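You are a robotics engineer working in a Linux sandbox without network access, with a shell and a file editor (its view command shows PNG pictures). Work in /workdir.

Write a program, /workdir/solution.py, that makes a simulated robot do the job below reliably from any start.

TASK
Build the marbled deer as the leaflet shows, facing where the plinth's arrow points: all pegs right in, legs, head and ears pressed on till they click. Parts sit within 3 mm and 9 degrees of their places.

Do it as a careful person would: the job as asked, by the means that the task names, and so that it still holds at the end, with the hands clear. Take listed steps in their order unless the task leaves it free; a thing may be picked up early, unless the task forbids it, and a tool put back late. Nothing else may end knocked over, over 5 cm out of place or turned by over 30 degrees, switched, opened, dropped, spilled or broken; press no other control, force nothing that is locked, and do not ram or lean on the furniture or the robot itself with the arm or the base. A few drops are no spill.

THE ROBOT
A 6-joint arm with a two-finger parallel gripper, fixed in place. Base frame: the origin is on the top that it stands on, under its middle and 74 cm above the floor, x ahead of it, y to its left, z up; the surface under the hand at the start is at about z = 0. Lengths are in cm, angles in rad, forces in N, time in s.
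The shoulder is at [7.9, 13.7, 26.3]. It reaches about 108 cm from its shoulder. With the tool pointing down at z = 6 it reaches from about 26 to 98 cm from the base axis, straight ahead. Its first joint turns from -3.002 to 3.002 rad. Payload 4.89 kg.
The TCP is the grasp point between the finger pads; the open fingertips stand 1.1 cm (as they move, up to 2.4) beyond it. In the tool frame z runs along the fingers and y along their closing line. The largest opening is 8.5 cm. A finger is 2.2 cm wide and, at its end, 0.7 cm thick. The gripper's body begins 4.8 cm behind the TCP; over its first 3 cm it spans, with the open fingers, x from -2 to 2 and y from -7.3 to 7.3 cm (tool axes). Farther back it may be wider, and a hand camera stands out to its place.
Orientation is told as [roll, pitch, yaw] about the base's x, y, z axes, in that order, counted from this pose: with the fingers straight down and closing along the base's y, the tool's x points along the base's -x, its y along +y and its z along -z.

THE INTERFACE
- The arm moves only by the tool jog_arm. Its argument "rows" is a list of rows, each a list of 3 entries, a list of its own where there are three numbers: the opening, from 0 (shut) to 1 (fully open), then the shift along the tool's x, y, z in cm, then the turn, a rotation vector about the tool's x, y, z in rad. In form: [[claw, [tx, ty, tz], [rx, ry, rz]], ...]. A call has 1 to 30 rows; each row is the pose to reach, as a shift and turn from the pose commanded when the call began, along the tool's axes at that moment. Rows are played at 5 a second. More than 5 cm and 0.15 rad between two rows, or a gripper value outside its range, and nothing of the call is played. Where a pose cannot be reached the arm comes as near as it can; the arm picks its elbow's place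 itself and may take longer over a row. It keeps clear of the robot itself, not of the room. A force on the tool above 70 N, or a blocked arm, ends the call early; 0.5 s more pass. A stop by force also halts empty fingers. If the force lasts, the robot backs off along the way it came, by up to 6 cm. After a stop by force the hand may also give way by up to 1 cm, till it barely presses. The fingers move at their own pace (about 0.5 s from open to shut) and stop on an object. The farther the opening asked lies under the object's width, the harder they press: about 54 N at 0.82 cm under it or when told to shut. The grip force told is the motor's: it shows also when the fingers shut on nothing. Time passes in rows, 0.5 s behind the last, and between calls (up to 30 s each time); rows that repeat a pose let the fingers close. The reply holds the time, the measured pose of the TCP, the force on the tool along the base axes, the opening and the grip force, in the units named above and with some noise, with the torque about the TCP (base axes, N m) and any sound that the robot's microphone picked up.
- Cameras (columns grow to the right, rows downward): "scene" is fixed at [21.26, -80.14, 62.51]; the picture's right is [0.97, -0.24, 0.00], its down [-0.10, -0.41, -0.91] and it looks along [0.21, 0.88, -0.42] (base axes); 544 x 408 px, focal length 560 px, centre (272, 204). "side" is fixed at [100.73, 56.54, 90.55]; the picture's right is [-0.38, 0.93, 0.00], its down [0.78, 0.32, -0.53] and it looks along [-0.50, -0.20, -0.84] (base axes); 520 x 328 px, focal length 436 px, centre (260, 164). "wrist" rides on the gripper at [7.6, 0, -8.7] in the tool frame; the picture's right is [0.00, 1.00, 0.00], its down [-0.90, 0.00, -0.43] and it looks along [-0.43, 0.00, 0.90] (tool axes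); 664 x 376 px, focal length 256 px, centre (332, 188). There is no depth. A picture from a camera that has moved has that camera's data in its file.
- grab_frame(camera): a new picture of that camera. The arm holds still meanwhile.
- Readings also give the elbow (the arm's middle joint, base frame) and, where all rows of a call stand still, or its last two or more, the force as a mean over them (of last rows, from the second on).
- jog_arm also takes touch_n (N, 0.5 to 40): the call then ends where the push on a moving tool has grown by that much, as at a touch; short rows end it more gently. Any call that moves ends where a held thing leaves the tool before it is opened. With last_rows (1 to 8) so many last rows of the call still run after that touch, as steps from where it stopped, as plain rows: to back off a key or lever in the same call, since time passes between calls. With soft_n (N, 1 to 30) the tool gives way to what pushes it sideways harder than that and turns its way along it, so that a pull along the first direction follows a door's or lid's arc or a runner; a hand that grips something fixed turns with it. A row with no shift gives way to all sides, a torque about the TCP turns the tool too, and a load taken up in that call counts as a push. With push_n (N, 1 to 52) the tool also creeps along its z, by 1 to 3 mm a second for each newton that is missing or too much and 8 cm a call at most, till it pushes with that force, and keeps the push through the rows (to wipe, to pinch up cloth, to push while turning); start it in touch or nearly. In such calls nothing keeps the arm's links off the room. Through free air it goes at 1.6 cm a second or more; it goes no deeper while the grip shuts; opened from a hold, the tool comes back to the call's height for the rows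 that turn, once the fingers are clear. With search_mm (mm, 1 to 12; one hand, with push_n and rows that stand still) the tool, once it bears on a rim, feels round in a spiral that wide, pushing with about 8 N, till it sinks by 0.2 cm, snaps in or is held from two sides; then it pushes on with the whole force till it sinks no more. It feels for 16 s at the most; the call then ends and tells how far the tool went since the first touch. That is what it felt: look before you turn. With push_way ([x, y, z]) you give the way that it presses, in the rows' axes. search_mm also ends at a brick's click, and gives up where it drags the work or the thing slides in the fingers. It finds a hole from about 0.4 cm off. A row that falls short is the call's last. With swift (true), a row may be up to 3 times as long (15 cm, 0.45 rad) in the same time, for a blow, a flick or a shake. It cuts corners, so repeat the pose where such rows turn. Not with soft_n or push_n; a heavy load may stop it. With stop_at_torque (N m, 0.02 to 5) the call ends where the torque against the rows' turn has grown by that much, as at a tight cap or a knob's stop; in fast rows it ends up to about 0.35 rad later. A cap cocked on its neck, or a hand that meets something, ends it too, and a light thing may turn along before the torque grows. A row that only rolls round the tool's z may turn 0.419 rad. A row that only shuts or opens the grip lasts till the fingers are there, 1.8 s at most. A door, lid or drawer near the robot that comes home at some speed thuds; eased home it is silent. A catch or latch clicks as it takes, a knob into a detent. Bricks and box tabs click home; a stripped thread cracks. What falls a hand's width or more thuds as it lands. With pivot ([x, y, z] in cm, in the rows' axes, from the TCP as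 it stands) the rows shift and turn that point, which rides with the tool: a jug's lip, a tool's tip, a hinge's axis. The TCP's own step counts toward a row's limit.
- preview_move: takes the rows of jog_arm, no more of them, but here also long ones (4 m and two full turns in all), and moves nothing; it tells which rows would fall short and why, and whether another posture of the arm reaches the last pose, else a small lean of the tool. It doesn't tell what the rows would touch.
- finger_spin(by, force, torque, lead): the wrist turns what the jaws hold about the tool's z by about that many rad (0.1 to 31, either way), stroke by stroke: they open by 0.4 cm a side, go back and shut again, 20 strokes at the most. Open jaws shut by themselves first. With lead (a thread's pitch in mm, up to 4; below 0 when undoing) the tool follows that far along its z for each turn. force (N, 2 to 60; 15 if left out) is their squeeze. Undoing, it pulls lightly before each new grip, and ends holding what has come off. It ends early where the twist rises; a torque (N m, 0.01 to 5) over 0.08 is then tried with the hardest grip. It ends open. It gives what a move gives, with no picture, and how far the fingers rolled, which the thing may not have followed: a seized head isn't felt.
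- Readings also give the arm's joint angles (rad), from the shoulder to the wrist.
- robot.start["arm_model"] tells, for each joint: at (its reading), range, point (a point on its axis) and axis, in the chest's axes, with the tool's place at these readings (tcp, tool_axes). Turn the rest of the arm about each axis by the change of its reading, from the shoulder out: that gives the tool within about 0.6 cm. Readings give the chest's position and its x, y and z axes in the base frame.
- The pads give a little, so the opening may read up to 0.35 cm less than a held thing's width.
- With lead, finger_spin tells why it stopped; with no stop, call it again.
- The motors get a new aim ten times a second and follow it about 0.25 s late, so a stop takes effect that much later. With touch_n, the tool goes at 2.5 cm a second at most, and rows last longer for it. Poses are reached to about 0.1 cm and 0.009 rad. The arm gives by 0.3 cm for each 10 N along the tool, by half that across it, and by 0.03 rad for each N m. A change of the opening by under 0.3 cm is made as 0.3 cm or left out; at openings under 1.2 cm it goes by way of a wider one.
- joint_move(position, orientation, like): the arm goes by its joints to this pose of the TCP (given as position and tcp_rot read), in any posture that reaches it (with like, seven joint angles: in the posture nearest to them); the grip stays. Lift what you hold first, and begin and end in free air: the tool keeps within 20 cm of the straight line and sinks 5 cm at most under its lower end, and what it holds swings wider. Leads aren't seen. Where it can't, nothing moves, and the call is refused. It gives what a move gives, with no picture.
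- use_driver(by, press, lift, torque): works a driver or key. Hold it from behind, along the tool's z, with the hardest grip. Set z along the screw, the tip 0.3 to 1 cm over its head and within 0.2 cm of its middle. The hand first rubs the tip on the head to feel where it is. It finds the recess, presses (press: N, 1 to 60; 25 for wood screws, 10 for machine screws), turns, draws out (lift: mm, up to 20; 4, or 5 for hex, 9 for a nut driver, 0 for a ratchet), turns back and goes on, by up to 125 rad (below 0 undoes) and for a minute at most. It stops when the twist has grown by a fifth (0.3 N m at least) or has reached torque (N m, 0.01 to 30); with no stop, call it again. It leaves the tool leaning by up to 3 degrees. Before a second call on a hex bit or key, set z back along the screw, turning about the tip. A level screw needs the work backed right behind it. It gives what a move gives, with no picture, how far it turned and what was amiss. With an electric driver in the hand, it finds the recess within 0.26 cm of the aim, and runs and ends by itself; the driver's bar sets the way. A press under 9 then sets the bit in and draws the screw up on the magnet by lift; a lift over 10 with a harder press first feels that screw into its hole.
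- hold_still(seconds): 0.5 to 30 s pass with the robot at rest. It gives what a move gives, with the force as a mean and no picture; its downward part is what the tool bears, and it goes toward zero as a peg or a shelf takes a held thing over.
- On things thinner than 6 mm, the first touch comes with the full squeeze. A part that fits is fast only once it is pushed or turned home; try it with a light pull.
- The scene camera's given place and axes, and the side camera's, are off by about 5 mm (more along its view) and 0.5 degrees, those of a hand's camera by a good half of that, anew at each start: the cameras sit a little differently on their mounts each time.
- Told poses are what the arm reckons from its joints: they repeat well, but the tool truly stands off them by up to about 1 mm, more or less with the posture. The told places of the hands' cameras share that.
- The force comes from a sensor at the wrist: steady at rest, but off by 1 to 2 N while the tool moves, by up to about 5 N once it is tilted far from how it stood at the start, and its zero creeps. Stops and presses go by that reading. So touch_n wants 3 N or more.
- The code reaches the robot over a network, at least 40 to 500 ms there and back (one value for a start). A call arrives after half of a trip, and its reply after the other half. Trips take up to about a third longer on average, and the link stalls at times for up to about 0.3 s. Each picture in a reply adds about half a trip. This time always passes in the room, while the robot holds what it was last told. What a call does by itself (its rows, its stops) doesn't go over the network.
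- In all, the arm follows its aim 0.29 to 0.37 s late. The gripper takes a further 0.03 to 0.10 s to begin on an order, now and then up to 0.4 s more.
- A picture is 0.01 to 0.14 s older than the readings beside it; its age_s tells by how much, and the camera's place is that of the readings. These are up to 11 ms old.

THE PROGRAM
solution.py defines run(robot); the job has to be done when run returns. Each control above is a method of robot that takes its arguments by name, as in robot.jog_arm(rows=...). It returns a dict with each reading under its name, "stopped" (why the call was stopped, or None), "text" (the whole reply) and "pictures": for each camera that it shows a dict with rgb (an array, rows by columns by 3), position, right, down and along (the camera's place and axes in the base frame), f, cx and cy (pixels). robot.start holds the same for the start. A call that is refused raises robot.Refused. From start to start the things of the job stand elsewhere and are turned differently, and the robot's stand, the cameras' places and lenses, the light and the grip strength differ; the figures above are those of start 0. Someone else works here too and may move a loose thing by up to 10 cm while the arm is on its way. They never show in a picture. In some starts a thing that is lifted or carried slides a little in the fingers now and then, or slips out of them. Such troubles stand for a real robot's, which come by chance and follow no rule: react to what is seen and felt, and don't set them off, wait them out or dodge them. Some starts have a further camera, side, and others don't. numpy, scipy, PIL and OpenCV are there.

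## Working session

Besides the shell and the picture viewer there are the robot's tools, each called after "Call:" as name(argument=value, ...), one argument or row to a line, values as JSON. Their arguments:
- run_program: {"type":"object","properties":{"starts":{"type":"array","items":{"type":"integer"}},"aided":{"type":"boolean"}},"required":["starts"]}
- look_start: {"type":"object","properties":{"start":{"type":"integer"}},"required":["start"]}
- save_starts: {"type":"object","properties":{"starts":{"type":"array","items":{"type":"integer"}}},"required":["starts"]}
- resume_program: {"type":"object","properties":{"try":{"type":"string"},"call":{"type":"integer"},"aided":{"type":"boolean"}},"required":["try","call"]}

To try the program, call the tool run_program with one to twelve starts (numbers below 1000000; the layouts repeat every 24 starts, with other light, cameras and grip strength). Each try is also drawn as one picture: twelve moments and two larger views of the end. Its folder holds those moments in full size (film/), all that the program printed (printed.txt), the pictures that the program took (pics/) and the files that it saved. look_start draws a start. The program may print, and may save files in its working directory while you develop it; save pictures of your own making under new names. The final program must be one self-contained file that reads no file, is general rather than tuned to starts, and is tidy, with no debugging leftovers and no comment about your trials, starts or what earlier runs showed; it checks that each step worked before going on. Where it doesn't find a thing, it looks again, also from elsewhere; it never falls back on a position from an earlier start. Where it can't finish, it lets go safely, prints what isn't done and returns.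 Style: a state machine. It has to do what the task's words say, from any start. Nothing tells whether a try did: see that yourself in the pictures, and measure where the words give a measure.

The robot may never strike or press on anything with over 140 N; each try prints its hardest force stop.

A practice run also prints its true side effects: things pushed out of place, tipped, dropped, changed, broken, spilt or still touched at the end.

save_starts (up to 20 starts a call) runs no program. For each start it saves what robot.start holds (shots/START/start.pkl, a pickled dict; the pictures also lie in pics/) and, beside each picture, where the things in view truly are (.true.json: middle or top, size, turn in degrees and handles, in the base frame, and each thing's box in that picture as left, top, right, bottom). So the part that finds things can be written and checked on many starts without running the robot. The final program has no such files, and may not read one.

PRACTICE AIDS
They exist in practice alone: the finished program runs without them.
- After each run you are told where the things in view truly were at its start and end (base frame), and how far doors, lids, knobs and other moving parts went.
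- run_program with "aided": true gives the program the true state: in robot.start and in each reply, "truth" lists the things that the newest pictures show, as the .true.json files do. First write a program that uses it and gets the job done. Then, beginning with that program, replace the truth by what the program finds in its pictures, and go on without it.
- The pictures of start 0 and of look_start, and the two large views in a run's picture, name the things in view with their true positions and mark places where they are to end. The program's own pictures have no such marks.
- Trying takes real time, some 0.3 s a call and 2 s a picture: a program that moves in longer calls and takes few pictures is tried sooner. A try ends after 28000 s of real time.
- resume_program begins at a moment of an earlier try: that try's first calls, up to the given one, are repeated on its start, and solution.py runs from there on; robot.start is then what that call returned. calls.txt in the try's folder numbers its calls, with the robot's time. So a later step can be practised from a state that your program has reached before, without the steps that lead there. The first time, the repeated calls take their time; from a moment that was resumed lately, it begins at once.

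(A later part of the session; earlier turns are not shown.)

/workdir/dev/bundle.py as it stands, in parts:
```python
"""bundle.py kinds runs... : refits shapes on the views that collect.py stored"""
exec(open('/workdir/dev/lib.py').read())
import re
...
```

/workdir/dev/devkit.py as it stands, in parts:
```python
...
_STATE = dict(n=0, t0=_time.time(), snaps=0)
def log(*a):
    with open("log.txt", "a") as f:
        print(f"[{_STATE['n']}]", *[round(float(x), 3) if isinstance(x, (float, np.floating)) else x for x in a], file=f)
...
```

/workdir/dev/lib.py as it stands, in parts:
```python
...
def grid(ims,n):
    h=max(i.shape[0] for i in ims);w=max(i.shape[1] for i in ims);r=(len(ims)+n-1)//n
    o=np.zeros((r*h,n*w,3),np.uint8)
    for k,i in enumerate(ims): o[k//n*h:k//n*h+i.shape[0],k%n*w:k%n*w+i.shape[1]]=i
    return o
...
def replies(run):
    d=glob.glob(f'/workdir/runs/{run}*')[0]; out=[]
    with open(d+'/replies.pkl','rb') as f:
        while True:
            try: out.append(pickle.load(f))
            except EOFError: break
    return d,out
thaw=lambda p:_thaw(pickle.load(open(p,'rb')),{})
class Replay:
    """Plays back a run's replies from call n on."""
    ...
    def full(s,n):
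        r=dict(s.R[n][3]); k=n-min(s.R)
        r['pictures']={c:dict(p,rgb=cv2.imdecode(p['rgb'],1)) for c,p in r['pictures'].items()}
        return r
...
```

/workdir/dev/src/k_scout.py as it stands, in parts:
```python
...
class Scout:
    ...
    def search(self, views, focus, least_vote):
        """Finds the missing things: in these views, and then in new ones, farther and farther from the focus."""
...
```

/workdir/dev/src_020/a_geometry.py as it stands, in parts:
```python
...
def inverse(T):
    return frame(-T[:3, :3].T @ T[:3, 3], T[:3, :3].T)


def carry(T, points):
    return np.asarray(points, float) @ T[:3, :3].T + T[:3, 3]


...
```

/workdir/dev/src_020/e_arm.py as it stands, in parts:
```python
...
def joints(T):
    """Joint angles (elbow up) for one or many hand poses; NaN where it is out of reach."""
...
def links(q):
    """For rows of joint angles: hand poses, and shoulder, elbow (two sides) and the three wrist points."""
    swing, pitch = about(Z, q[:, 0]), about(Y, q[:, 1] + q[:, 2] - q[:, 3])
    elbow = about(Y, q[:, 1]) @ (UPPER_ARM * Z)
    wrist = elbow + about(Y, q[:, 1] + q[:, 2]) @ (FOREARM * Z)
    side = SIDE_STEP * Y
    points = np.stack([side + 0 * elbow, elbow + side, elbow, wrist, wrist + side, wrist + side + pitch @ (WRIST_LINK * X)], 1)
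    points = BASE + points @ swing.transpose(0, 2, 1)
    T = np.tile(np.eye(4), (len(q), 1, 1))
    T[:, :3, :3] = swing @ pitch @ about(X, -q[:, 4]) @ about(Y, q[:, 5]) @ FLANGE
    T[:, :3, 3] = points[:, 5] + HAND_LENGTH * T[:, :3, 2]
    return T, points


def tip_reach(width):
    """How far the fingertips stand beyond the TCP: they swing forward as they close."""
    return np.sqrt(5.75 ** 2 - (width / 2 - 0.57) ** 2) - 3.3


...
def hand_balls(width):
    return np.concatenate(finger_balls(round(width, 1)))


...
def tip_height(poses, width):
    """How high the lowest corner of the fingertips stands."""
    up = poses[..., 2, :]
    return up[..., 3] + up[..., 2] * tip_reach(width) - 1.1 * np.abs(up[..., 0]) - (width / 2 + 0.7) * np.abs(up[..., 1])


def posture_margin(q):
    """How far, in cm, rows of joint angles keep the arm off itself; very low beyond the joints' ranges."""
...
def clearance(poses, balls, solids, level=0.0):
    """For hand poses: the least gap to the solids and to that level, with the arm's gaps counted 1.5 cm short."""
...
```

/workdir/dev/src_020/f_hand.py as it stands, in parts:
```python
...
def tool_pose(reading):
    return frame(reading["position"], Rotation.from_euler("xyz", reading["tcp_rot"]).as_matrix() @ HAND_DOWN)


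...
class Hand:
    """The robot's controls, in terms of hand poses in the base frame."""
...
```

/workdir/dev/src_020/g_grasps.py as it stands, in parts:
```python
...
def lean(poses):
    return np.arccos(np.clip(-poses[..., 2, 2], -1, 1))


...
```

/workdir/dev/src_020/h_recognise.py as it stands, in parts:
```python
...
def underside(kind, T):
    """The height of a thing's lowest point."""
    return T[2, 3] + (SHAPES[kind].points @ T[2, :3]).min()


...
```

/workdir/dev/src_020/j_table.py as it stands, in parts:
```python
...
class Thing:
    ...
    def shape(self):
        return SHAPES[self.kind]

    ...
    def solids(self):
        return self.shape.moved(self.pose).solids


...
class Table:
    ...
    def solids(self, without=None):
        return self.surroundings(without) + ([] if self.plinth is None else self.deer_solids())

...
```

View /workdir/runs/021_start76/film.png

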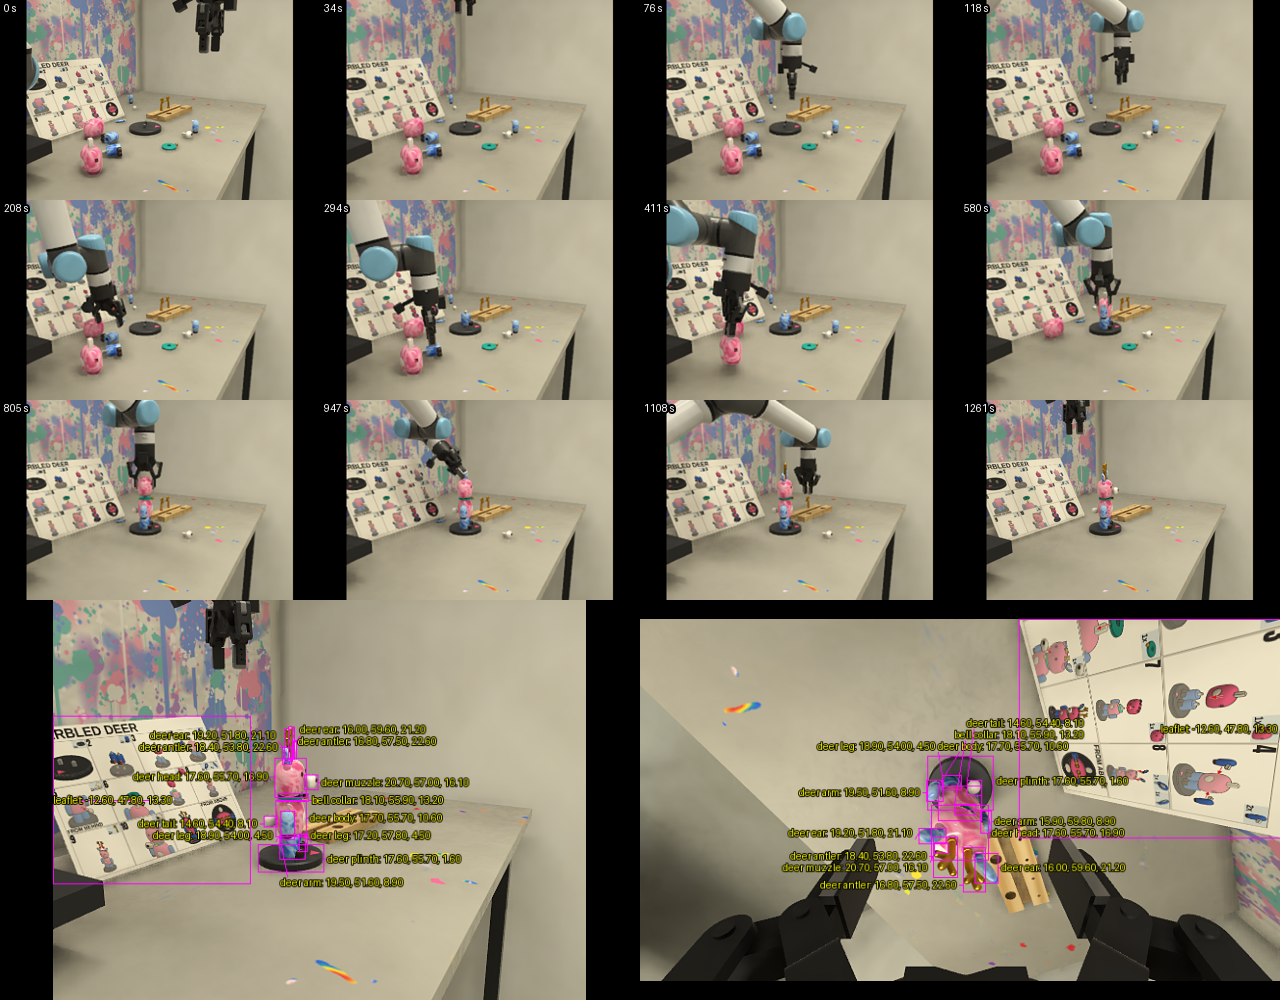

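```bash
cd /workdir/runs; grep -h "=====\|touch \|probe\|TROUBLE\|CHECK\|SLID\|push" 021_start76/log.txt | cut -c1-125 | sed 's/  */ /g'
```

```text
[72] ===== left leg 206
[100] touch 4 0.184 [-0.081 0.026 1.55 ]
[101] push 20 0.034
[107] CHECK left leg 0.916 253.0 [-0.017 -0.019 -0.041 -0.004 0.001 -0.006] deer 0.966
[107] ===== right leg 268
[150] SLID
[157] touch 4 0.946 [-0.503 0.2 0.187]
[160] touch 7 0.136 [-1.032 0.301 1.105]
[161] push 20 -0.014
[167] CHECK right leg 0.881 158.0 [-0.077 -0.019 -0.052 -0.003 0.006 -0.035] deer 0.974
[167] ===== body 365
[195] touch 4 -0.011 [0.069 0.392 1.261]
[201] CHECK body 0.947 431.0 [ 0.006 0.004 -0.028 -0.003 -0. 0.001] deer 0.974
[201] ===== left arm 415
[229] touch 3.5 -0.004 [ 0.275 -0.22 -0.35 ]
[235] CHECK left arm 0.936 189.0 [-0.139 -0.12 -0.154 0.001 0.053 -0.023] deer 0.961
[235] ===== right arm 469
[262] touch 3.5 -0.04 [ 0.712 -0.295 0.559]
[268] CHECK right arm 0.925 196.0 [-0.125 0.115 -0.126 0.002 0.062 -0.007] deer 0.937
[268] ===== tail 519
[297] touch 3.5 0.025 [ 0.112 0.738 -0.232]
[304] CHECK tail 0.962 96.0 [-0.001 -0.052 -0.2 -0.065 0.03 -0.014] deer 0.903
[304] ===== collar 575
[333] touch 4 0.052 [-0.343 -0.058 0.749]
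[339] CHECK collar 0.973 246.0 [-0. 0. -0.064 -0.006 -0.005 0.003] deer 0.927
[339] ===== head 628
[373] touch 4 1.207 [-0.041 0.311 1.739]
[376] touch 7 1.157 [0.086 0.328 3.16 ]
[379] touch 10 0.557 [0.333 0.649 1.162]
[382] touch 13 0.547 [-0.21 0.507 0.958]
[384] push 20 0.447
[385] push 30 -0.013
[391] CHECK head 0.841 693.0 [-0.044 -0.005 0.008 -0.001 -0.002 -0.002] deer 0.956
[391] ===== left ear 738
[409] SLID
[430] SLID
[445] touch 4 0.225 [ 0.181 -0.455 1.422]
[446] push 20 0.026
[447] push 30 -0.163
[453] CHECK left ear 0.981 127.0 [ 0.106 -0.008 -0.062 -0.014 0.043 -0.018] deer 0.802
[453] ===== right ear 852
[482] touch 4 0.186 [-1.182 -0.202 0.938]
[483] push 20 -0.098
[490] CHECK right ear 0.907 120.0 [ 0.114 0.009 -0.113 0.015 -0.005 -0.029] deer 0.796
[490] ===== left antler 924
[504] SLID
[516] touch 4 0.024 [0.297 0.035 0.161]
[522] CHECK left antler 0.888 216.0 [ 0.092 0.003 -0.094 -0.003 -0. -0.027] deer 0.848
[522] ===== right antler 982
[547] touch 4 -0.033 [0.151 0.024 0.21 ]
[553] CHECK right antler 0.87 203.0 [-0.07 0.001 -0.12 0.004 -0.009 0.019] deer 0.853
[553] ===== muzzle 1039
[581] touch 3.5 -0.314 [ 0.31 -1.1 0.73]
[588] CHECK muzzle 0.972 149.0 [ 0.043 0.123 -0.109 0.02 -0. 0.004] deer 0.824
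[599] CHECK left arm 0.97 189.0 [-0.055 -0.072 -0.192 -0. 0.061 -0.004] deer 0.845
[599] CHECK right arm 0.964 211.0 [-0.064 0.076 -0.141 -0.002 0.059 -0.02 ] deer 0.851
[599] CHECK tail 0.977 84.0 [ 0.009 -0.023 -0.253 -0.054 -0.003 0.009] deer 0.852
[599] CHECK collar 0.902 149.0 [ 0.002 0. -0.119 -0.011 -0.001 -0.018] deer 0.856
[599] CHECK left antler 0.958 230.0 [ 0.086 -0.032 -0.026 -0.004 0. -0.019] deer 0.852
[599] CHECK right antler 0.97 231.0 [-0.035 -0.02 -0.019 -0.003 -0.011 -0.009] deer 0.858
[599] CHECK muzzle 0.99 133.0 [ 0.014 0.163 -0.099 0.023 0.002 0.01 ] deer 0.861
```

```bash
cd /workdir/runs; echo 77; sed -n '/===== collar/,$p' 021_start77/log.txt | cut -c1-170 | sed 's/  */ /g' | head -30; grep -n "" 021_start77/calls.log | tail -22 | cut -c1-260; echo 73;  sed -n '/===== left ear/,$p' 021_start73/log.txt | cut -c1-170 | sed 's/  */ /g' | head -70
```

```text
77
[446] ===== collar 855
[451] inspect collar 0.907 [ 0. -0. 1. -0.04] [('collar', 0.81, 1.0)]
[453] grasp 1.8 width 4.98 line [1. 0. 0.] along [ 0. -0.2 -1. ] lean 0.176
[454] before grip 0.982 164.0 [ 0.004 0.003 -0.002]
[456] ! ["out of reach, approached as far as the arm can: row 5 (row 5: the arm would meet the robot's body; short by 0.5 cm and 0.0 rad)"]
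[456] TROUBLE pick the fingers met something on their way round the collar
[468] ! ["out of reach, approached as far as the arm can: row 20 (row 20: the arm would meet the robot's body; short by 0.4 cm and 0.017 rad)"]
[468] TROUBLE examine a move was cut short: out of reach
[469] ! ["out of reach, approached as far as the arm can: row 23 (row 23: the arm would meet the robot's body; short by 1.0 cm and 0.017 rad)"]
[469] TROUBLE recover a move was cut short: out of reach
[477] ! ["out of reach, approached as far as the arm can: row 20 (row 20: the arm would meet the robot's body; short by 0.5 cm and 0.017 rad)"]
[477] TROUBLE examine a move was cut short: out of reach
[478] ! ["out of reach, approached as far as the arm can: row 23 (row 23: the arm would meet the robot's body; short by 0.8 cm and 0.017 rad)"]
[478] TROUBLE recover a move was cut short: out of reach
[486] ! ["out of reach, approached as far as the arm can: row 20 (row 20: the arm would meet the robot's body; short by 0.5 cm and 0.017 rad)"]
[486] TROUBLE examine a move was cut short: out of reach
[487] ! ["out of reach, approached as far as the arm can: row 23 (row 23: the arm would meet the robot's body; short by 1.0 cm and 0.017 rad)"]
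[487] TROUBLE recover a move was cut short: out of reach
[488] END 926 {'body': 1, 'collar': 7} []
350:[458] t=1030.5 jog_arm 2  p=[1.52, -39.62, 5.4] F=[0.53, -0.51, 0.66] M=[0.02, 0.1, 0.01] w=6.24 g=0.0  
351:[459] t=1032.8 jog_arm 7  p=[2.12, -40.04, 9.34] F=[-0.3, 0.4, -0.6] M=[-0.04, 0.0, -0.01] w=6.24 g=0.1  
352:[460] t=1036.2 jog_arm 12  p=[1.03, -52.05, 20.97] F=[0.7, 0.5, 0.1] M=[-0.09, 0.11, 0.01] w=8.53 g=0.1  
353:[461] t=1039.3 jog_arm 10  p=[5.55, -43.28, 21.3] F=[0.3, 0.5, 0.6] M=[-0.08, 0.05, 0.0] w=8.53 g=0.0  
354:[463] t=1045.2 jog_arm 22  p=[10.68, -33.04, 19.08] F=[-0.2, -0.3, 0.2] M=[0.01, 0.01, 0.0] w=8.53 g=0.0  
355:[465] t=1050.2 jog_arm 18  p=[4.8, -48.86, 16.59] F=[0.1, 0.9, 0.1] M=[-0.11, 0.04, 0.01] w=8.53 g=0.0  
356:[466] t=1052.5 jog_arm 7  p=[1.11, -54.72, 15.6] F=[0.7, 0.4, 0.0] M=[-0.01, 0.13, 0.07] w=8.53 g=0.1  
357:[468] t=1058.5 jog_arm 20  p=[1.16, -39.05, 6.2] F=[0.4, 0.7, -0.2] M=[-0.08, 0.09, 0.02] w=8.53 g=0.0  ["out of reach, approached as far as the arm can: row 20 (row 20: the arm would meet the robot's body; short by 0.4 cm and 0.017 rad)"]
358:[469] t=1064.0 jog_arm 23  p=[-0.62, -60.61, 21.12] F=[0.8, 0.4, -0.2] M=[-0.08, 0.12, 0.0] w=8.53 g=0.0  ["out of reach, approached as far as the arm can: row 23 (row 23: the arm would meet the robot's body; short by 1.0 cm and 0.017 rad)"]
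359:[470] t=1068.1 jog_arm 15  p=[4.17, -44.28, 21.32] F=[0.5, 0.5, 0.5] M=[-0.09, 0.09, -0.02] w=8.53 g=0.0  
360:[472] t=1073.5 jog_arm 20  p=[11.82, -35.76, 19.03] F=[0.0, 0.0, 0.8] M=[-0.02, 0.03, 0.01] w=8.53 g=0.2  
361:[474] t=1078.5 jog_arm 18  p=[3.2, -52.15, 16.1] F=[0.6, 0.7, 0.1] M=[-0.07, 0.1, 0.02] w=8.53 g=0.1  
362:[475] t=1080.0 jog_arm 3  p=[1.03, -54.64, 15.63] F=[0.2, 0.4, 0.1] M=[-0.03, 0.07, 0.04] w=8.53 g=0.0  
363:[477] t=1086.0 jog_arm 20  p=[1.31, -39.11, 6.27] F=[0.8, -0.3, 0.7] M=[0.04, 0.12, 0.03] w=8.53 g=0.0  ["out of reach, approached as far as the arm can: row 20 (row 20: the arm would meet the robot's body; short by 0.5 cm and 0.017 rad)"]
364:[478] t=1091.6 jog_arm 23  p=[-0.6, -60.66, 21.03] F=[0.2, -0.1, -0.1] M=[0.02, 0.04, 0.01] w=8.53 g=0.0  ["out of reach, approached as far as the arm can: row 23 (row 23: the arm would meet the robot's body; short by 0.8 cm and 0.017 rad)"]
365:[479] t=1095.1 jog_arm 12  p=[4.11, -44.32, 21.34] F=[0.9, 0.1, 0.0] M=[-0.04, 0.11, 0.01] w=8.53 g=0.1  
366:[481] t=1100.5 jog_arm 20  p=[11.72, -35.79, 19.14] F=[0.6, -0.6, 0.8] M=[0.09, 0.11, -0.03] w=8.53 g=0.0  
367:[483] t=1105.5 jog_arm 18  p=[3.07, -52.2, 16.14] F=[-0.3, 1.4, 0.2] M=[-0.18, -0.01, -0.01] w=8.53 g=0.1  
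368:[484] t=1107.0 jog_arm 3  p=[0.99, -54.75, 15.69] F=[0.6, 0.5, 0.1] M=[-0.04, 0.13, 0.04] w=8.53 g=0.0  
369:[486] t=1112.9 jog_arm 20  p=[1.09, -39.13, 6.34] F=[0.4, -0.2, 0.5] M=[0.05, 0.08, 0.01] w=8.53 g=0.0  ["out of reach, approached as far as the arm can: row 20 (row 20: the arm would meet the robot's body; short by 0.5 cm and 0.017 rad)"]
370:[487] t=1118.5 jog_arm 23  p=[-0.66, -60.59, 21.12] F=[0.0, 0.2, 0.6] M=[-0.04, 0.03, 0.0] w=8.53 g=0.1  ["out of reach, approached as far as the arm can: row 23 (row 23: the arm would meet the robot's body; short by 1.0 cm and 0.017 rad)"]
371:[488] t=1121.8 jog_arm 11  p=[-0.58, -60.62, 38.0] F=[0.7, 0.2, 0.1] M=[-0.04, 0.13, 0.02] w=8.53 g=0.0  
73
[389] ===== left ear 837
[396] inspect left ear 0.949 [-0.22 0.97 0.1 0.67] [('right ear', 0.67, -0.2)]
[396] stopover 6.189 8.515 [-0.22 0.97 0.1 0.77]
[397] grasp 6.2 width 2.084 line [ 0.7 0.2 -0.7] along [-0.1 -0.9 -0.4] lean 0.422
[398] before grip 0.91 102.0 [-0.011 -0.002 0.001]
[402] touched down -0.014
[405] gripped -0.414
[406] ! stopped in row 4: the held thing left the tool; the commanded pose is now the me []
[406] TROUBLE pick the part slipped out of the fingers
[417] spot blue [-5. 93. 1.] [('left ear', 0.94, 0.1), ('right ear', 0.72, -0.1)]
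[421] inspect left ear 0.955 [-0.21 0.97 0.11 0.64] [('right ear', 0.77, -0.2)]
[421] stopover 6.035 8.334 [-0.21 0.97 0.11 0.74]
[422] grasp 6.0 width 2.084 line [-0.7 -0.2 0.7] along [-0.1 -0.9 -0.4] lean 0.408
[423] before grip 0.997 84.0 [0.028 0.006 0.008]
[426] touched down -0.027
[429] gripped -0.724
[429] TROUBLE pick the fingers did not close on the left ear as they should
[441] spot gold [18. 98. 1.] [('antler', 0.08, -0.0), ('antler', 0.08, -0.2)]
[445] inspect left ear 0.949 [-0.22 0.97 0.11 0.65] [('right ear', 0.76, -0.2)]
[445] stopover 9.212 11.537 [-0.22 0.97 0.11 0.75]
[447] grasp 9.2 width 2.084 line [ 0.7 0.2 -0.7] along [-0.1 -0.9 -0.4] lean 0.412
[448] before grip 0.92 102.0 [-0.001 0.003 -0.025]
[451] touched down -0.011
[454] gripped -0.654
[454] TROUBLE pick the fingers did not close on the left ear as they should
[471] inspect left ear 0.913 [-0.19 0.98 0.09 0.6 ] [('right ear', 0.64, -0.2)]
[471] stopover inf 12.382 [ 0.08 0.99 -0.09 0.72]
[472] nudge [ 3.759 -1.368 0. ] 0.6
[483] inspect left ear 0.921 [-0.19 0.98 0.07 0.66] [('right ear', 0.66, -0.2)]
[483] stopover inf 7.256 [ 0.08 0.99 -0.09 0.72]
[484] grasp 2.6 width 2.114 line [ 0.7 0. -0.7] along [-0.1 -1. -0.1] lean 0.31
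[485] before grip 0.894 101.0 [-0.015 -0.001 -0.015]
[488] touched down -0.037
[490] ! stopped in row 7: the held thing left the tool; the commanded pose is now the me []
[491] gripped -0.944
[491] TROUBLE pick the fingers did not close on the left ear as they should
[502] gone block
[502] spot wood [19. 90. 2.] [('block', 0.23, 1.0), ('block', 0.11, 1.0)]
[502] search [10. 78. 1.] ['block']
[506] spot wood [20. 85. 2.] [('block', 0.9, 1.0), ('block', 0.62, 1.0)]
[511] inspect left ear 0.902 [-0.22 0.97 0.1 0.69] [('right ear', 0.64, -0.2)]
[511] stopover 7.554 6.984 [-0.22 0.97 0.1 0.77]
[513] grasp 1.9 width 2.084 line [-0.7 -0.2 0.7] along [ 0. -1. -0.3] lean 0.246
[514] before grip 0.975 91.0 [ 0.002 -0.008 0.024]
[517] touched down -0.016
[520] gripped -0.804
[520] TROUBLE pick the fingers did not close on the left ear as they should
[533] spot gold [18. 98. 1.] [('antler', 0.1, -0.0), ('antler', 0.09, 0.1)]
[537] inspect left ear 0.928 [-0.19 0.98 0.09 0.6 ] [('right ear', 0.71, -0.2)]
[537] stopover 6.834 8.683 [-0.19 0.98 0.09 0.75]
[538] grasp 6.8 width 2.084 line [-0.7 -0.2 0.7] along [-0.1 -0.9 -0.4] lean 0.406
[539] before grip 0.979 84.0 [-0.005 0.003 -0.012]
[543] touched down -0.024
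[546] gripped -0.874
[546] TROUBLE pick the fingers did not close on the left ear as they should
[558] gone antler
[560] spot gold [14. 82. 3.] [('antler', 0.82, 1.0), ('antler', 0.73, 1.0)]
[565] inspect left ear 0.929 [-0.22 0.97 0.1 0.68] [('right ear', 0.71, -0.2)]
[565] stopover 7.556 8.74 [-0.22 0.97 0.1 0.77]
[568] nudge [3.759 1.368 0. ] 0.359
[577] inspect left ear 0.97 [-0.22 0.97 0.11 0.65] [('right ear', 0.74, -0.2)]
[577] stopover 5.55 7.105 [-0.22 0.97 0.11 0.76]
[579] grasp 5.6 width 2.084 line [ 0.7 0.2 -0.7] along [-0.1 -0.9 -0.4] lean 0.416
[580] before grip 0.904 101.0 [0.063 0.011 0.019]
[583] touched down -0.025
[586] gripped -0.414
[588] in hand 0.513 0.965 [ 0.02 -0.01 0.01 0.01 -0. 0. ] [ 0.14 0.04 -0.05 0.22 0.08 0.03]
[588] SLID
[589] ! stopped in row 14: the held thing left the tool; the commanded pose is now the m ['heard: thud']
[589] TROUBLE aim the part slipped out of the fingers
```

```bash
cd /workdir/dev; cat > eargrips.py <<'EOF'
import sys,glob,re
for run in sys.argv[2:]:
  for d in sorted(glob.glob(f'/workdir/runs/{run}*')):
    cur=None; name=''; rows=[]
    for l in open(d+'/log.txt'):
        n,t=l.strip().split(' ',1) if ' ' in l.strip() else ('','')
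        if t.startswith('====='): name=' '.join(t.split()[1:-1])
        if sys.argv[1] not in name: continue
        if t.startswith('inspect'): up=re.search(r'\[.*?\]',t)[0]
        if t.startswith('grasp'): cur=[d[-9:],n,name[:1],re.sub(r'\s+',' ',up+t[5:]).replace('width','w')]; rows.append(cur)
        if t.startswith('gripped') and cur: cur.append('G'+t.split()[1])
        if t.startswith('SLID') and cur: cur.append('slid')
        if t.startswith('TROUBLE') and cur: cur.append('!'+t.split()[1]+':'+' '.join(t.split()[3:6])); cur=None
        if t.startswith('CHECK') and cur: cur.append('OK'); cur=None
    for r in rows: print(*r)
EOF
python3 eargrips.py ear 018 020 021 | sed 's/-0\. /0 /g; s/0\. /0 /g' | cut -c1-175; grep -h "^\[40[2-6]\]\|^\[42[6-9]\]" ../runs/021_start73/calls.log | cut -c1-150
```

```text
8_start49 [443] l [-0.2 0.97 0.09 0.62] 7.0 w 2.086 line [ 0.7 0.2 -0.7] along [-0.1 -0.9 -0.4] lean 0.419 G-0.766 !pick:fingers did not
8_start49 [469] l [-0.2 0.98 0.09 0.6 ] 8.1 w 2.086 line [-0.7 -0.2 0.7] along [-0.1 -0.9 -0.4] lean 0.42 G-0.926 !pick:fingers did not
8_start51 [482] l [-0.22 0.97 0.09 0.53] 2.7 w 2.086 line [ 0.7 0.2 -0.7] along [ 0.2 -1. 0 ] lean 0.11 G-0.086
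8_start51 [505] l [-0.2 0.98 0.08 0.5 ] 4.9 w 2.086 line [-0.7 -0.2 0.7] along [-0.2 -0.9 -0.5] lean 0.592 G-0.086 OK
0_start48 [410] l [-0.23 0.97 0.11 0.58] 1.6 w 2.08 line [-0.7 -0.2 0.7] along [ 0.1 -1. -0.1] lean 0.088 G-0.08
0_start48 [435] l [-0.22 0.97 0.1 0.6 ] 4.2 w 2.08 line [ 0.7 0.2 -0.7] along [-0.3 -0.8 -0.6] lean 0.77 G-0.08 OK
0_start57 [427] l [-0.21 0.97 0.08 0.51] 4.1 w 2.08 line [-0.7 -0.2 0.7] along [ 0.3 -1. 0 ] lean 0.098 G-0.08 OK
0_start57 [474] r [-0.11 0.98 -0.16 0.56] 5.0 w 5.146 line [ 0.5 0 -0.9] along [ 0.3 -0.9 0.2] lean 0.194 G0.014
0_start57 [499] r [0.21 0.97 0.09 0.54] 3.2 w 2.08 line [-0.7 0.2 -0.7] along [0 -1. -0.3] lean 0.248 G-0.15 !insert:part slipped out
0_start57 [555] r [ 0.13 -0.99 0.03 0.51] 5.5 w 2.11 line [-0.7 0 -0.7] along [ 0.5 0.6 -0.6] lean 0.937 G-0.11 OK
0_start69 [428] l [-0.19 0.98 0.08 0.58] 3.8 w 2.08 line [-0.7 -0.2 0.7] along [ 0.3 -1. 0 ] lean 0.109 G-0.07 !insert:part slipped out
0_start75 [509] l [-0.23 0.97 0.09 0.59] 0.9 w 2.08 line [ 0.7 0.2 -0.7] along [ 0.3 -1. 0 ] lean 0.098 G-0.08
0_start75 [534] l [-0.21 0.97 0.09 0.57] 4.2 w 2.08 line [-0.7 -0.2 0.7] along [-0.3 -0.8 -0.6] lean 0.771 G-0.08 OK
0_start75 [628] r [0.16 0.98 0.08 0.56] 6.0 w 2.08 line [ 0.7 -0.2 0.7] along [ 0.2 -0.8 -0.5] lean 0.574 !pick:fingers met something
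0_start75 [649] r [0.15 0.99 0.06 0.63] 8.0 w 2.08 line [ 0.7 -0.2 0.7] along [ 0.2 -0.8 -0.5] lean 0.579 !pick:fingers met something
0_start75 [673] r [0.18 0.98 0.08 0.6 ] 3.5 w 2.08 line [-0.7 0.2 -0.7] along [ 0.1 -0.9 -0.4] lean 0.408 G-0.12 !set_down:part slipped out
0_start75 [704] r [-0.14 0.97 -0.18 0.58] 4.7 w 2.08 line [0.7 0.2 0.7] along [ 0.6 -0.6 -0.5] lean 0.911 G-0.12 OK
1_start73 [397] l [-0.22 0.97 0.1 0.67] 6.2 w 2.084 line [ 0.7 0.2 -0.7] along [-0.1 -0.9 -0.4] lean 0.422 G-0.414 !pick:part slipped out
1_start73 [422] l [-0.21 0.97 0.11 0.64] 6.0 w 2.084 line [-0.7 -0.2 0.7] along [-0.1 -0.9 -0.4] lean 0.408 G-0.724 !pick:fingers did not
1_start73 [447] l [-0.22 0.97 0.11 0.65] 9.2 w 2.084 line [ 0.7 0.2 -0.7] along [-0.1 -0.9 -0.4] lean 0.412 G-0.654 !pick:fingers did not
1_start73 [484] l [-0.19 0.98 0.07 0.66] 2.6 w 2.114 line [ 0.7 0 -0.7] along [-0.1 -1. -0.1] lean 0.31 G-0.944 !pick:fingers did not
1_start73 [513] l [-0.22 0.97 0.1 0.69] 1.9 w 2.084 line [-0.7 -0.2 0.7] along [ 0 -1. -0.3] lean 0.246 G-0.804 !pick:fingers did not
1_start73 [538] l [-0.19 0.98 0.09 0.6 ] 6.8 w 2.084 line [-0.7 -0.2 0.7] along [-0.1 -0.9 -0.4] lean 0.406 G-0.874 !pick:fingers did not
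1_start73 [579] l [-0.22 0.97 0.11 0.65] 5.6 w 2.084 line [ 0.7 0.2 -0.7] along [-0.1 -0.9 -0.4] lean 0.416 G-0.414 slid !aim:part slipped out
1_start76 [396] l [-0.19 0.98 0.08 0.63] 6.1 w 5.179 line [-0.5 0 -0.9] along [ 0.2 -1. -0.1] lean 0.039 G-0.019 slid
1_start76 [420] l [-0.22 0.97 0.1 0.6 ] 4.3 w 2.084 line [ 0.7 0.2 -0.7] along [-0.4 -0.6 -0.7] lean 0.944 G-0.084 slid OK
1_start76 [458] r [0.19 0.98 0.08 0.59] 3.6 w 2.084 line [-0.7 0.2 -0.7] along [0 -1. -0.3] lean 0.24 G-0.124 OK
1_start78 [472] l [-0.22 0.97 0.1 0.54] 4.2 w 2.084 line [ 0.7 0.2 -0.7] along [-0.3 -0.8 -0.6] lean 0.768 G-0.084 OK
1_start78 [509] r [0.17 0.98 0.07 0.58] 5.1 w 2.084 line [ 0.7 -0.2 0.7] along [ 0.2 -0.8 -0.5] lean 0.59 G-0.164 OK
[402] t=1043.5 jog_arm 6 {'touch_n': 3} p=[-3.97, 94.21, 2.66] F=[0.1, 0.2, -0.3] M=[-0.01, 0.07, 0.02] w=3.28 g=0.2 stopped in row 6: the force on th
[403] t=1044.7 jog_arm 1  p=[-3.97, 94.18, 2.76] F=[0.0, -0.6, -1.2] M=[0.11, 0.08, -0.03] w=3.28 g=0.0  
[404] t=1047.3 jog_arm 7  p=[-3.93, 94.24, 2.9] F=[0.61, -0.4, 0.69] M=[-0.05, 0.14, 0.02] w=1.67 g=24.6  
[405] t=1048.8 jog_arm 2  p=[-3.93, 94.24, 2.9] F=[0.48, -0.48, 2.41] M=[-0.1, 0.21, 0.05] w=1.67 g=25.6  
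[406] t=1050.2 jog_arm 7  p=[-3.94, 94.19, 3.92] F=[0.5, 0.9, -1.0] M=[-0.1, 0.13, 0.04] w=1.03 g=5.4 stopped in row 4: the held thing left the tool; 
[426] t=1103.8 jog_arm 10 {'touch_n': 3} p=[-5.08, 93.4, 2.64] F=[1.9, 0.4, -0.3] M=[-0.05, 0.33, 0.07] w=3.28 g=0.0 stopped in row 10: the force on t
[427] t=1105.0 jog_arm 1  p=[-5.09, 93.4, 2.74] F=[1.1, 0.1, -0.8] M=[0.02, 0.22, 0.04] w=3.28 g=0.0  
[428] t=1108.5 jog_arm 7  p=[-5.06, 93.46, 3.16] F=[1.24, -0.09, 2.66] M=[0.04, 0.18, 0.04] w=1.36 g=17.5  
[429] t=1110.0 jog_arm 2  p=[-5.06, 93.46, 3.16] F=[1.32, 0.39, 6.82] M=[0.08, 0.15, 0.01] w=1.36 g=16.4  
```

```bash
cd /workdir/dev; cat > /tmp/a.py <<'EOF'
exec(open('/workdir/dev/lib.py').read())
d,R=replies('021_start77'); R={r[0]:r for r in R}
for n in (456,468,469,477,478):
    T=tool_pose(R[n][3]); q=joints(T)[None]; _,p=links(q)
    print(n,q[0],posture_margin(q),clearance(T,hand_balls(6),[]));print(p[0].round(1).tolist(), R[n][3]['joint angles'])
EOF
python3 /tmp/a.py
```

```text
456 [-1.921  0.364  2.384  2.689  1.737  1.952] [6.939] [1.378]
[[18.6, -4.6, 26.3], [13.4, -18.8, 66.0], [0.8, -14.2, 66.0], [-4.4, -28.3, 29.8], [8.2, -32.9, 29.8], [4.8, -42.3, 29.2]] [-1.922, 0.363, 0.0, 2.384, 2.69, 1.737, 1.951]
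468 [-1.921  0.349  2.325  2.516  1.76   2.266] [6.844] [1.383]
[[18.6, -4.6, 26.3], [13.6, -18.3, 66.2], [1.0, -13.7, 66.2], [-5.0, -30.3, 31.2], [7.5, -34.8, 31.2], [4.2, -44.1, 29.7]] [-1.922, 0.349, 0.0, 2.325, 2.517, 1.761, 2.265]
469 [-1.896  0.393  1.715  2.092  1.584  2.272] [7.556] [2.609]
[[18.7, -4.3, 26.3], [13.5, -19.7, 65.6], [0.8, -15.4, 65.6], [-9.9, -47.3, 45.5], [2.8, -51.6, 45.5], [-0.4, -61.1, 45.3]] [-1.895, 0.393, 0.0, 1.716, 2.093, 1.585, 2.272]
477 [-1.921  0.346  2.326  2.516  1.753  2.267] [6.873] [1.318]
[[18.6, -4.6, 26.3], [13.6, -18.1, 66.3], [1.1, -13.5, 66.3], [-5.0, -30.2, 31.3], [7.6, -34.8, 31.3], [4.2, -44.1, 29.8]] [-1.92, 0.346, 0.0, 2.325, 2.515, 1.754, 2.267]
478 [-1.898  0.393  1.72   2.101  1.577  2.275] [7.586] [2.524]
[[18.7, -4.3, 26.3], [13.5, -19.7, 65.6], [0.8, -15.4, 65.6], [-10.0, -47.2, 45.3], [2.7, -51.5, 45.3], [-0.6, -61.0, 45.2]] [-1.897, 0.393, 0.0, 1.719, 2.098, 1.576, 2.274]
```

```bash
cd /workdir; ls runs/021_start73/*.jpg | tail -32 | xargs -n1 basename | tr '\n' ' '; cat dev/sheet.py; python3 dev/sheet.py 021_start73 390 600 pregrasp inhand
```

```text
s0305_pregrasp.jpg s0313_inhand.jpg s0319_inhand.jpg s0319_seat.jpg s0322_inhand.jpg s0322_seat.jpg s0334_check.jpg s0347_inspect.jpg s0351_pregrasp.jpg s0357_inhand.jpg s0363_inhand.jpg s0363_seat.jpg s0366_inhand.jpg s0366_seat.jpg s0389_check.jpg s0396_inspect.jpg s0398_pregrasp.jpg s0421_inspect.jpg s0423_pregrasp.jpg s0445_inspect.jpg s0448_pregrasp.jpg s0471_inspect.jpg s0483_inspect.jpg s0485_pregrasp.jpg s0511_inspect.jpg s0514_pregrasp.jpg s0537_inspect.jpg s0539_pregrasp.jpg s0565_inspect.jpg s0577_inspect.jpg s0580_pregrasp.jpg s0588_inhand.jpg #!/usr/bin/env python3
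"""sheet.py run [first last] : stacks the snapshots"""
import sys,glob,cv2,numpy as np,os
run=glob.glob(f'/workdir/runs/{sys.argv[1]}*')[0]; a,b=(int(sys.argv[2]),int(sys.argv[3])) if len(sys.argv)>3 else (0,9999)
pat=sys.argv[4].split(',') if len(sys.argv)>4 else ['']
tiles=[]
for f in sorted(glob.glob(run+'/s[0-9]*.jpg')):
    if a<=int(os.path.basename(f)[1:5])<=b and any(p in f for p in pat):
        im=cv2.imread(f); tiles+=[im[:,i:i+280] for i in range(0,im.shape[1],280)]
n=5; tiles=tiles[:20]; o=np.zeros(((len(tiles)+n-1)//n*280,n*280,3),np.uint8)
for k,t in enumerate(tiles): o[k//n*280:k//n*280+280,k%n*280:k%n*280+280]=t
cv2.imwrite('/tmp/sheet.png',o); print(len(tiles))
7
```

View /tmp/sheet.png

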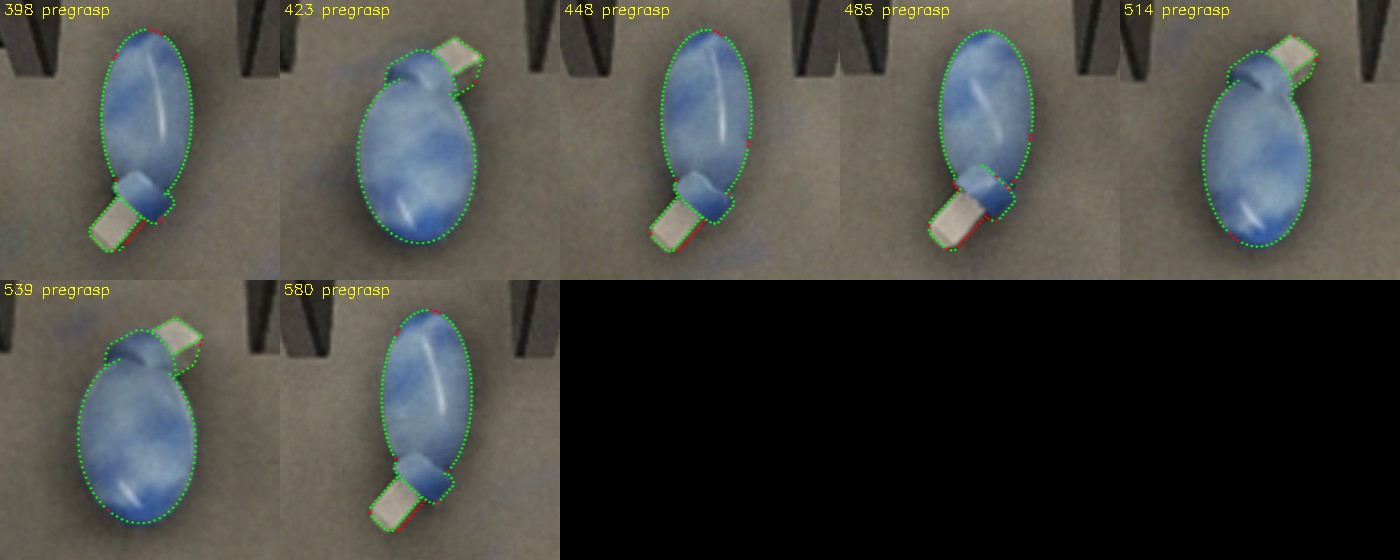

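```bash
cd /workdir/dev; cat > /tmp/a.py <<'EOF'
exec(open('/workdir/dev/lib.py').read())
import re
G=globals()
for run,label in [('021_start73','k0389'),('021_start76','k0453'),('021_start78','left_ear')]:
    d=glob.glob(f'/workdir/runs/{run}')[0]; f=sorted(glob.glob(f'{d}/k*{label[1:] if label[0]=="k" else label}*.pkl'))[0]
    b=thaw(f); b.hand.robot=Replay(run,int(os.path.basename(f)[1:5])); b.step=None
    G['keep']=lambda *a:None; G['snap']=lambda *a:None; G['log']=lambda *a:None
    og=Hand.set_opening
    def so(s,w,gently=False):
        if gently and b.grasp is not None and w<b.grasp.width:
            g=b.grasp; T=inverse(s.pose)@b.part.pose; c=carry(T,g.centre); p=b.part.shape.solids[0].points; q=carry(T,p)
            ends=[q[q[:,1].argmin()],q[q[:,1].argmax()]]
            print(run,_STATE['n'],'planned',(carry(inverse(g.hand),g.centre)-Z*tip_reach(g.width)).round(2),'ends',[(e-Z*tip_reach(g.width)).round(2) for e in ends],'tiph',tip_height(s.pose,g.width).round(2),'under',underside(b.part.kind,b.part.pose).round(2),'lean',lean(s.pose).round(2), 'q3',joints(s.pose)[2].round(2))
            og(s,w,gently); print('    width',s.width-g.width, s.reading['finger_force'])
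        else: og(s,w,gently)
    Hand.set_opening=so
    state=b.choose
    try:
        n=0
        while n<25 and 'ear' in (b.step.name if b.step else 'ear'):
            n+=1
            try: state=state()
            except Trouble as e: b.troubles[b.step.name]+=1; state=b.recover
    except EOFError as e: print(e)
    Hand.set_opening=og
EOF
OMP_NUM_THREADS=1 python3 /tmp/a.py
```

```text
021_start73 403 planned [-0.4   0.   -0.32] ends [array([-0.36, -0.89, -0.32]), array([-0.44,  1.19, -0.12])] tiph 0.03 under -0.11 lean 0.43 q3 0.49
    width -0.41433091037280345 25.6
021_start73 427 planned [ 0.4   0.   -0.32] ends [array([ 0.44, -1.  , -0.14]), array([ 0.37,  1.09, -0.36])] tiph 0.02 under -0.1 lean 0.41 q3 0.5
    width -0.7243309103728033 16.4
021_start73 452 planned [-0.4   0.   -0.32] ends [array([-0.32, -1.06, -0.42]), array([-0.4 ,  1.03, -0.21])] tiph -0.06 under -0.1 lean 0.41 q3 0.27
    width -0.6543309103728034 16.5
021_start73 489 planned [-0.4  0.  -0.2] ends [array([-0.46, -1.07, -0.08]), array([-0.46,  1.05, -0.08])] tiph -0.0 under -0.11 lean 0.31 q3 0.6
    width -0.9439999999999995 0.1
021_start76 463 planned [ 0.    0.   -0.44] ends [array([ 0.03, -1.07, -0.37]), array([ 0.07,  1.01, -0.15])] tiph 0.0 under -0.16 lean 0.24 q3 2.04
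    width -0.12433091037280386 51.9
021_start78 478 planned [-0.75 -0.   -0.44] ends [array([-0.81, -1.02, -0.42]), array([-0.95,  1.06, -0.24])] tiph 0.01 under -0.23 lean 0.77 q3 1.2
    width -0.08433091037280338 46.7
021_start78 515 planned [-0.75 -0.   -0.44] ends [array([-0.83, -1.11, -0.29]), array([-0.72,  0.98, -0.48])] tiph -0.05 under -0.19 lean 0.59 q3 1.43
    width -0.1643309103728039 47.9
```

```bash
cd /workdir/dev; cat > pic.py <<'EOF'
"""pic.py RUN n n n : the wrist pictures of those calls -> /tmp/pic.png"""
exec(open('/workdir/dev/lib.py').read())
rp=Replay(sys.argv[1]); ims=[]
for n in map(int,sys.argv[2:]):
    while not rp.R[n][3]['pictures']: n-=1
    im=list(rp.full(n)['pictures'].values())[0]['rgb'][::-1,::-1,::-1].copy(); cv2.putText(im,str(n),(3,14),0,.5,(0,255,255),1); ims.append(im)
cv2.imwrite('/tmp/pic.png',grid(ims,2))
EOF
python3 pic.py 021_start73 391 398 423 588; grep -h "^\[39[7-9]\]\|^\[40[01]\]\|^\[42[2-5]\]\|^\[44[7-9]\]\|^\[45[0-4]\]\|^\[48[4-9]\]\|^\[49[01]\]\|^\[51[3-9]\]\|^\[520\]" ../runs/021_start73/calls.log | cut -c1-130
```

```text
[397] t=1033.8 jog_arm 2  p=[-2.48, 93.57, 6.16] F=[0.4, 0.1, -0.1] M=[-0.04, 0.05, 0.0] w=3.28 g=0.0  
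[399] t=1035.7 jog_arm 1  p=[-2.48, 93.57, 6.14] F=[0.3, 0.7, -0.5] M=[-0.08, 0.05, 0.02] w=3.28 g=0.0  
[400] t=1036.9 jog_arm 1  p=[-2.39, 93.6, 6.32] F=[0.5, 0.0, -0.4] M=[-0.01, 0.11, -0.01] w=3.28 g=0.1  
[401] t=1041.2 jog_arm 16 {'touch_n': 6} p=[-3.99, 94.2, 2.81] F=[0.4, 0.9, -0.7] M=[-0.1, 0.1, 0.07] w=3.28 g=0.1  
[422] t=1094.8 jog_arm 9  p=[-3.66, 92.78, 6.36] F=[1.2, -0.3, -0.3] M=[0.05, 0.18, 0.03] w=3.28 g=0.0  
[424] t=1096.6 jog_arm 1  p=[-3.67, 92.78, 6.35] F=[1.4, -0.4, -0.6] M=[0.07, 0.22, 0.02] w=3.28 g=0.1  
[425] t=1100.7 jog_arm 15 {'touch_n': 6} p=[-5.13, 93.37, 3.03] F=[1.4, 0.2, -0.7] M=[-0.01, 0.25, 0.07] w=3.28 g=0.0  
[447] t=1168.0 jog_arm 15  p=[-3.75, 93.43, 6.37] F=[0.3, -0.1, -1.0] M=[0.02, 0.11, 0.0] w=3.23 g=0.0  
[449] t=1169.9 jog_arm 1  p=[-3.75, 93.43, 6.37] F=[-0.1, 0.2, -0.8] M=[-0.02, 0.05, 0.01] w=3.23 g=0.1  
[450] t=1173.9 jog_arm 15 {'touch_n': 6} p=[-5.35, 93.71, 2.97] F=[0.2, 0.6, 0.1] M=[-0.07, 0.03, 0.02] w=3.23 g=0.0  
[451] t=1176.8 jog_arm 9 {'touch_n': 3} p=[-5.33, 93.73, 2.67] F=[0.7, 0.5, 0.3] M=[-0.09, 0.11, 0.04] w=3.23 g=0.1 stopped in row
[452] t=1178.1 jog_arm 1  p=[-5.34, 93.73, 2.67] F=[0.4, 0.8, -0.3] M=[-0.1, 0.08, 0.05] w=3.23 g=0.0  
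[453] t=1181.5 jog_arm 7  p=[-5.29, 93.8, 2.91] F=[0.87, 0.11, 1.3] M=[0.02, 0.14, -0.01] w=1.43 g=16.6  
[454] t=1182.9 jog_arm 2  p=[-5.3, 93.81, 2.91] F=[1.84, -0.71, 2.45] M=[-0.01, 0.12, 0.0] w=1.43 g=16.5  
[484] t=1283.8 jog_arm 10  p=[-3.49, 91.04, 6.6] F=[0.5, -0.2, -0.6] M=[0.05, 0.1, -0.01] w=3.32 g=0.1  
[486] t=1285.6 jog_arm 1  p=[-3.48, 91.03, 6.58] F=[0.4, 0.2, -0.8] M=[0.0, 0.1, 0.0] w=3.32 g=0.1  
[487] t=1289.6 jog_arm 15 {'touch_n': 6} p=[-4.62, 91.46, 3.15] F=[0.3, 0.3, -1.3] M=[-0.02, 0.12, 0.01] w=3.32 g=0.0  
[488] t=1292.1 jog_arm 7 {'touch_n': 3} p=[-4.61, 91.44, 2.91] F=[0.3, 0.8, 0.5] M=[-0.11, 0.08, 0.04] w=3.32 g=0.0 stopped in row
[489] t=1293.3 jog_arm 1  p=[-4.61, 91.44, 2.91] F=[0.8, 0.7, 0.0] M=[-0.1, 0.15, 0.04] w=3.32 g=0.1  
[490] t=1296.2 jog_arm 7  p=[-4.61, 91.43, 3.29] F=[1.07, -0.49, 3.15] M=[0.01, 0.1, 0.0] w=1.21 g=1.7 stopped in row 7: the held 
[491] t=1297.6 jog_arm 2  p=[-4.58, 91.43, 3.33] F=[-0.15, 0.47, -0.87] M=[-0.1, 0.03, 0.01] w=1.17 g=0.1  
[513] t=1372.9 jog_arm 19  p=[-4.43, 90.91, 6.56] F=[-1.0, 1.0, -1.2] M=[-0.1, -0.09, 0.0] w=3.32 g=0.1  
[515] t=1374.8 jog_arm 1  p=[-4.43, 90.9, 6.57] F=[-1.0, 1.2, -0.5] M=[-0.14, -0.1, 0.01] w=3.32 g=0.1  
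[516] t=1378.9 jog_arm 15 {'touch_n': 6} p=[-5.13, 91.58, 2.96] F=[-0.7, 0.6, -0.1] M=[-0.05, -0.07, 0.03] w=3.32 g=0.0  
[517] t=1381.7 jog_arm 9 {'touch_n': 3} p=[-5.11, 91.54, 2.61] F=[-0.7, 0.4, 1.8] M=[-0.06, -0.05, 0.02] w=3.32 g=0.1  
[518] t=1383.0 jog_arm 1  p=[-5.13, 91.56, 2.67] F=[-0.4, 0.3, -0.4] M=[-0.01, -0.02, -0.02] w=3.32 g=0.0  
[519] t=1386.2 jog_arm 7  p=[-5.04, 91.68, 3.38] F=[0.42, -0.37, 4.08] M=[0.0, -0.01, 0.0] w=1.28 g=18.0  
[520] t=1387.7 jog_arm 2  p=[-5.05, 91.68, 3.38] F=[1.05, -0.01, 8.96] M=[0.02, 0.0, 0.0] w=1.28 g=18.2  
```

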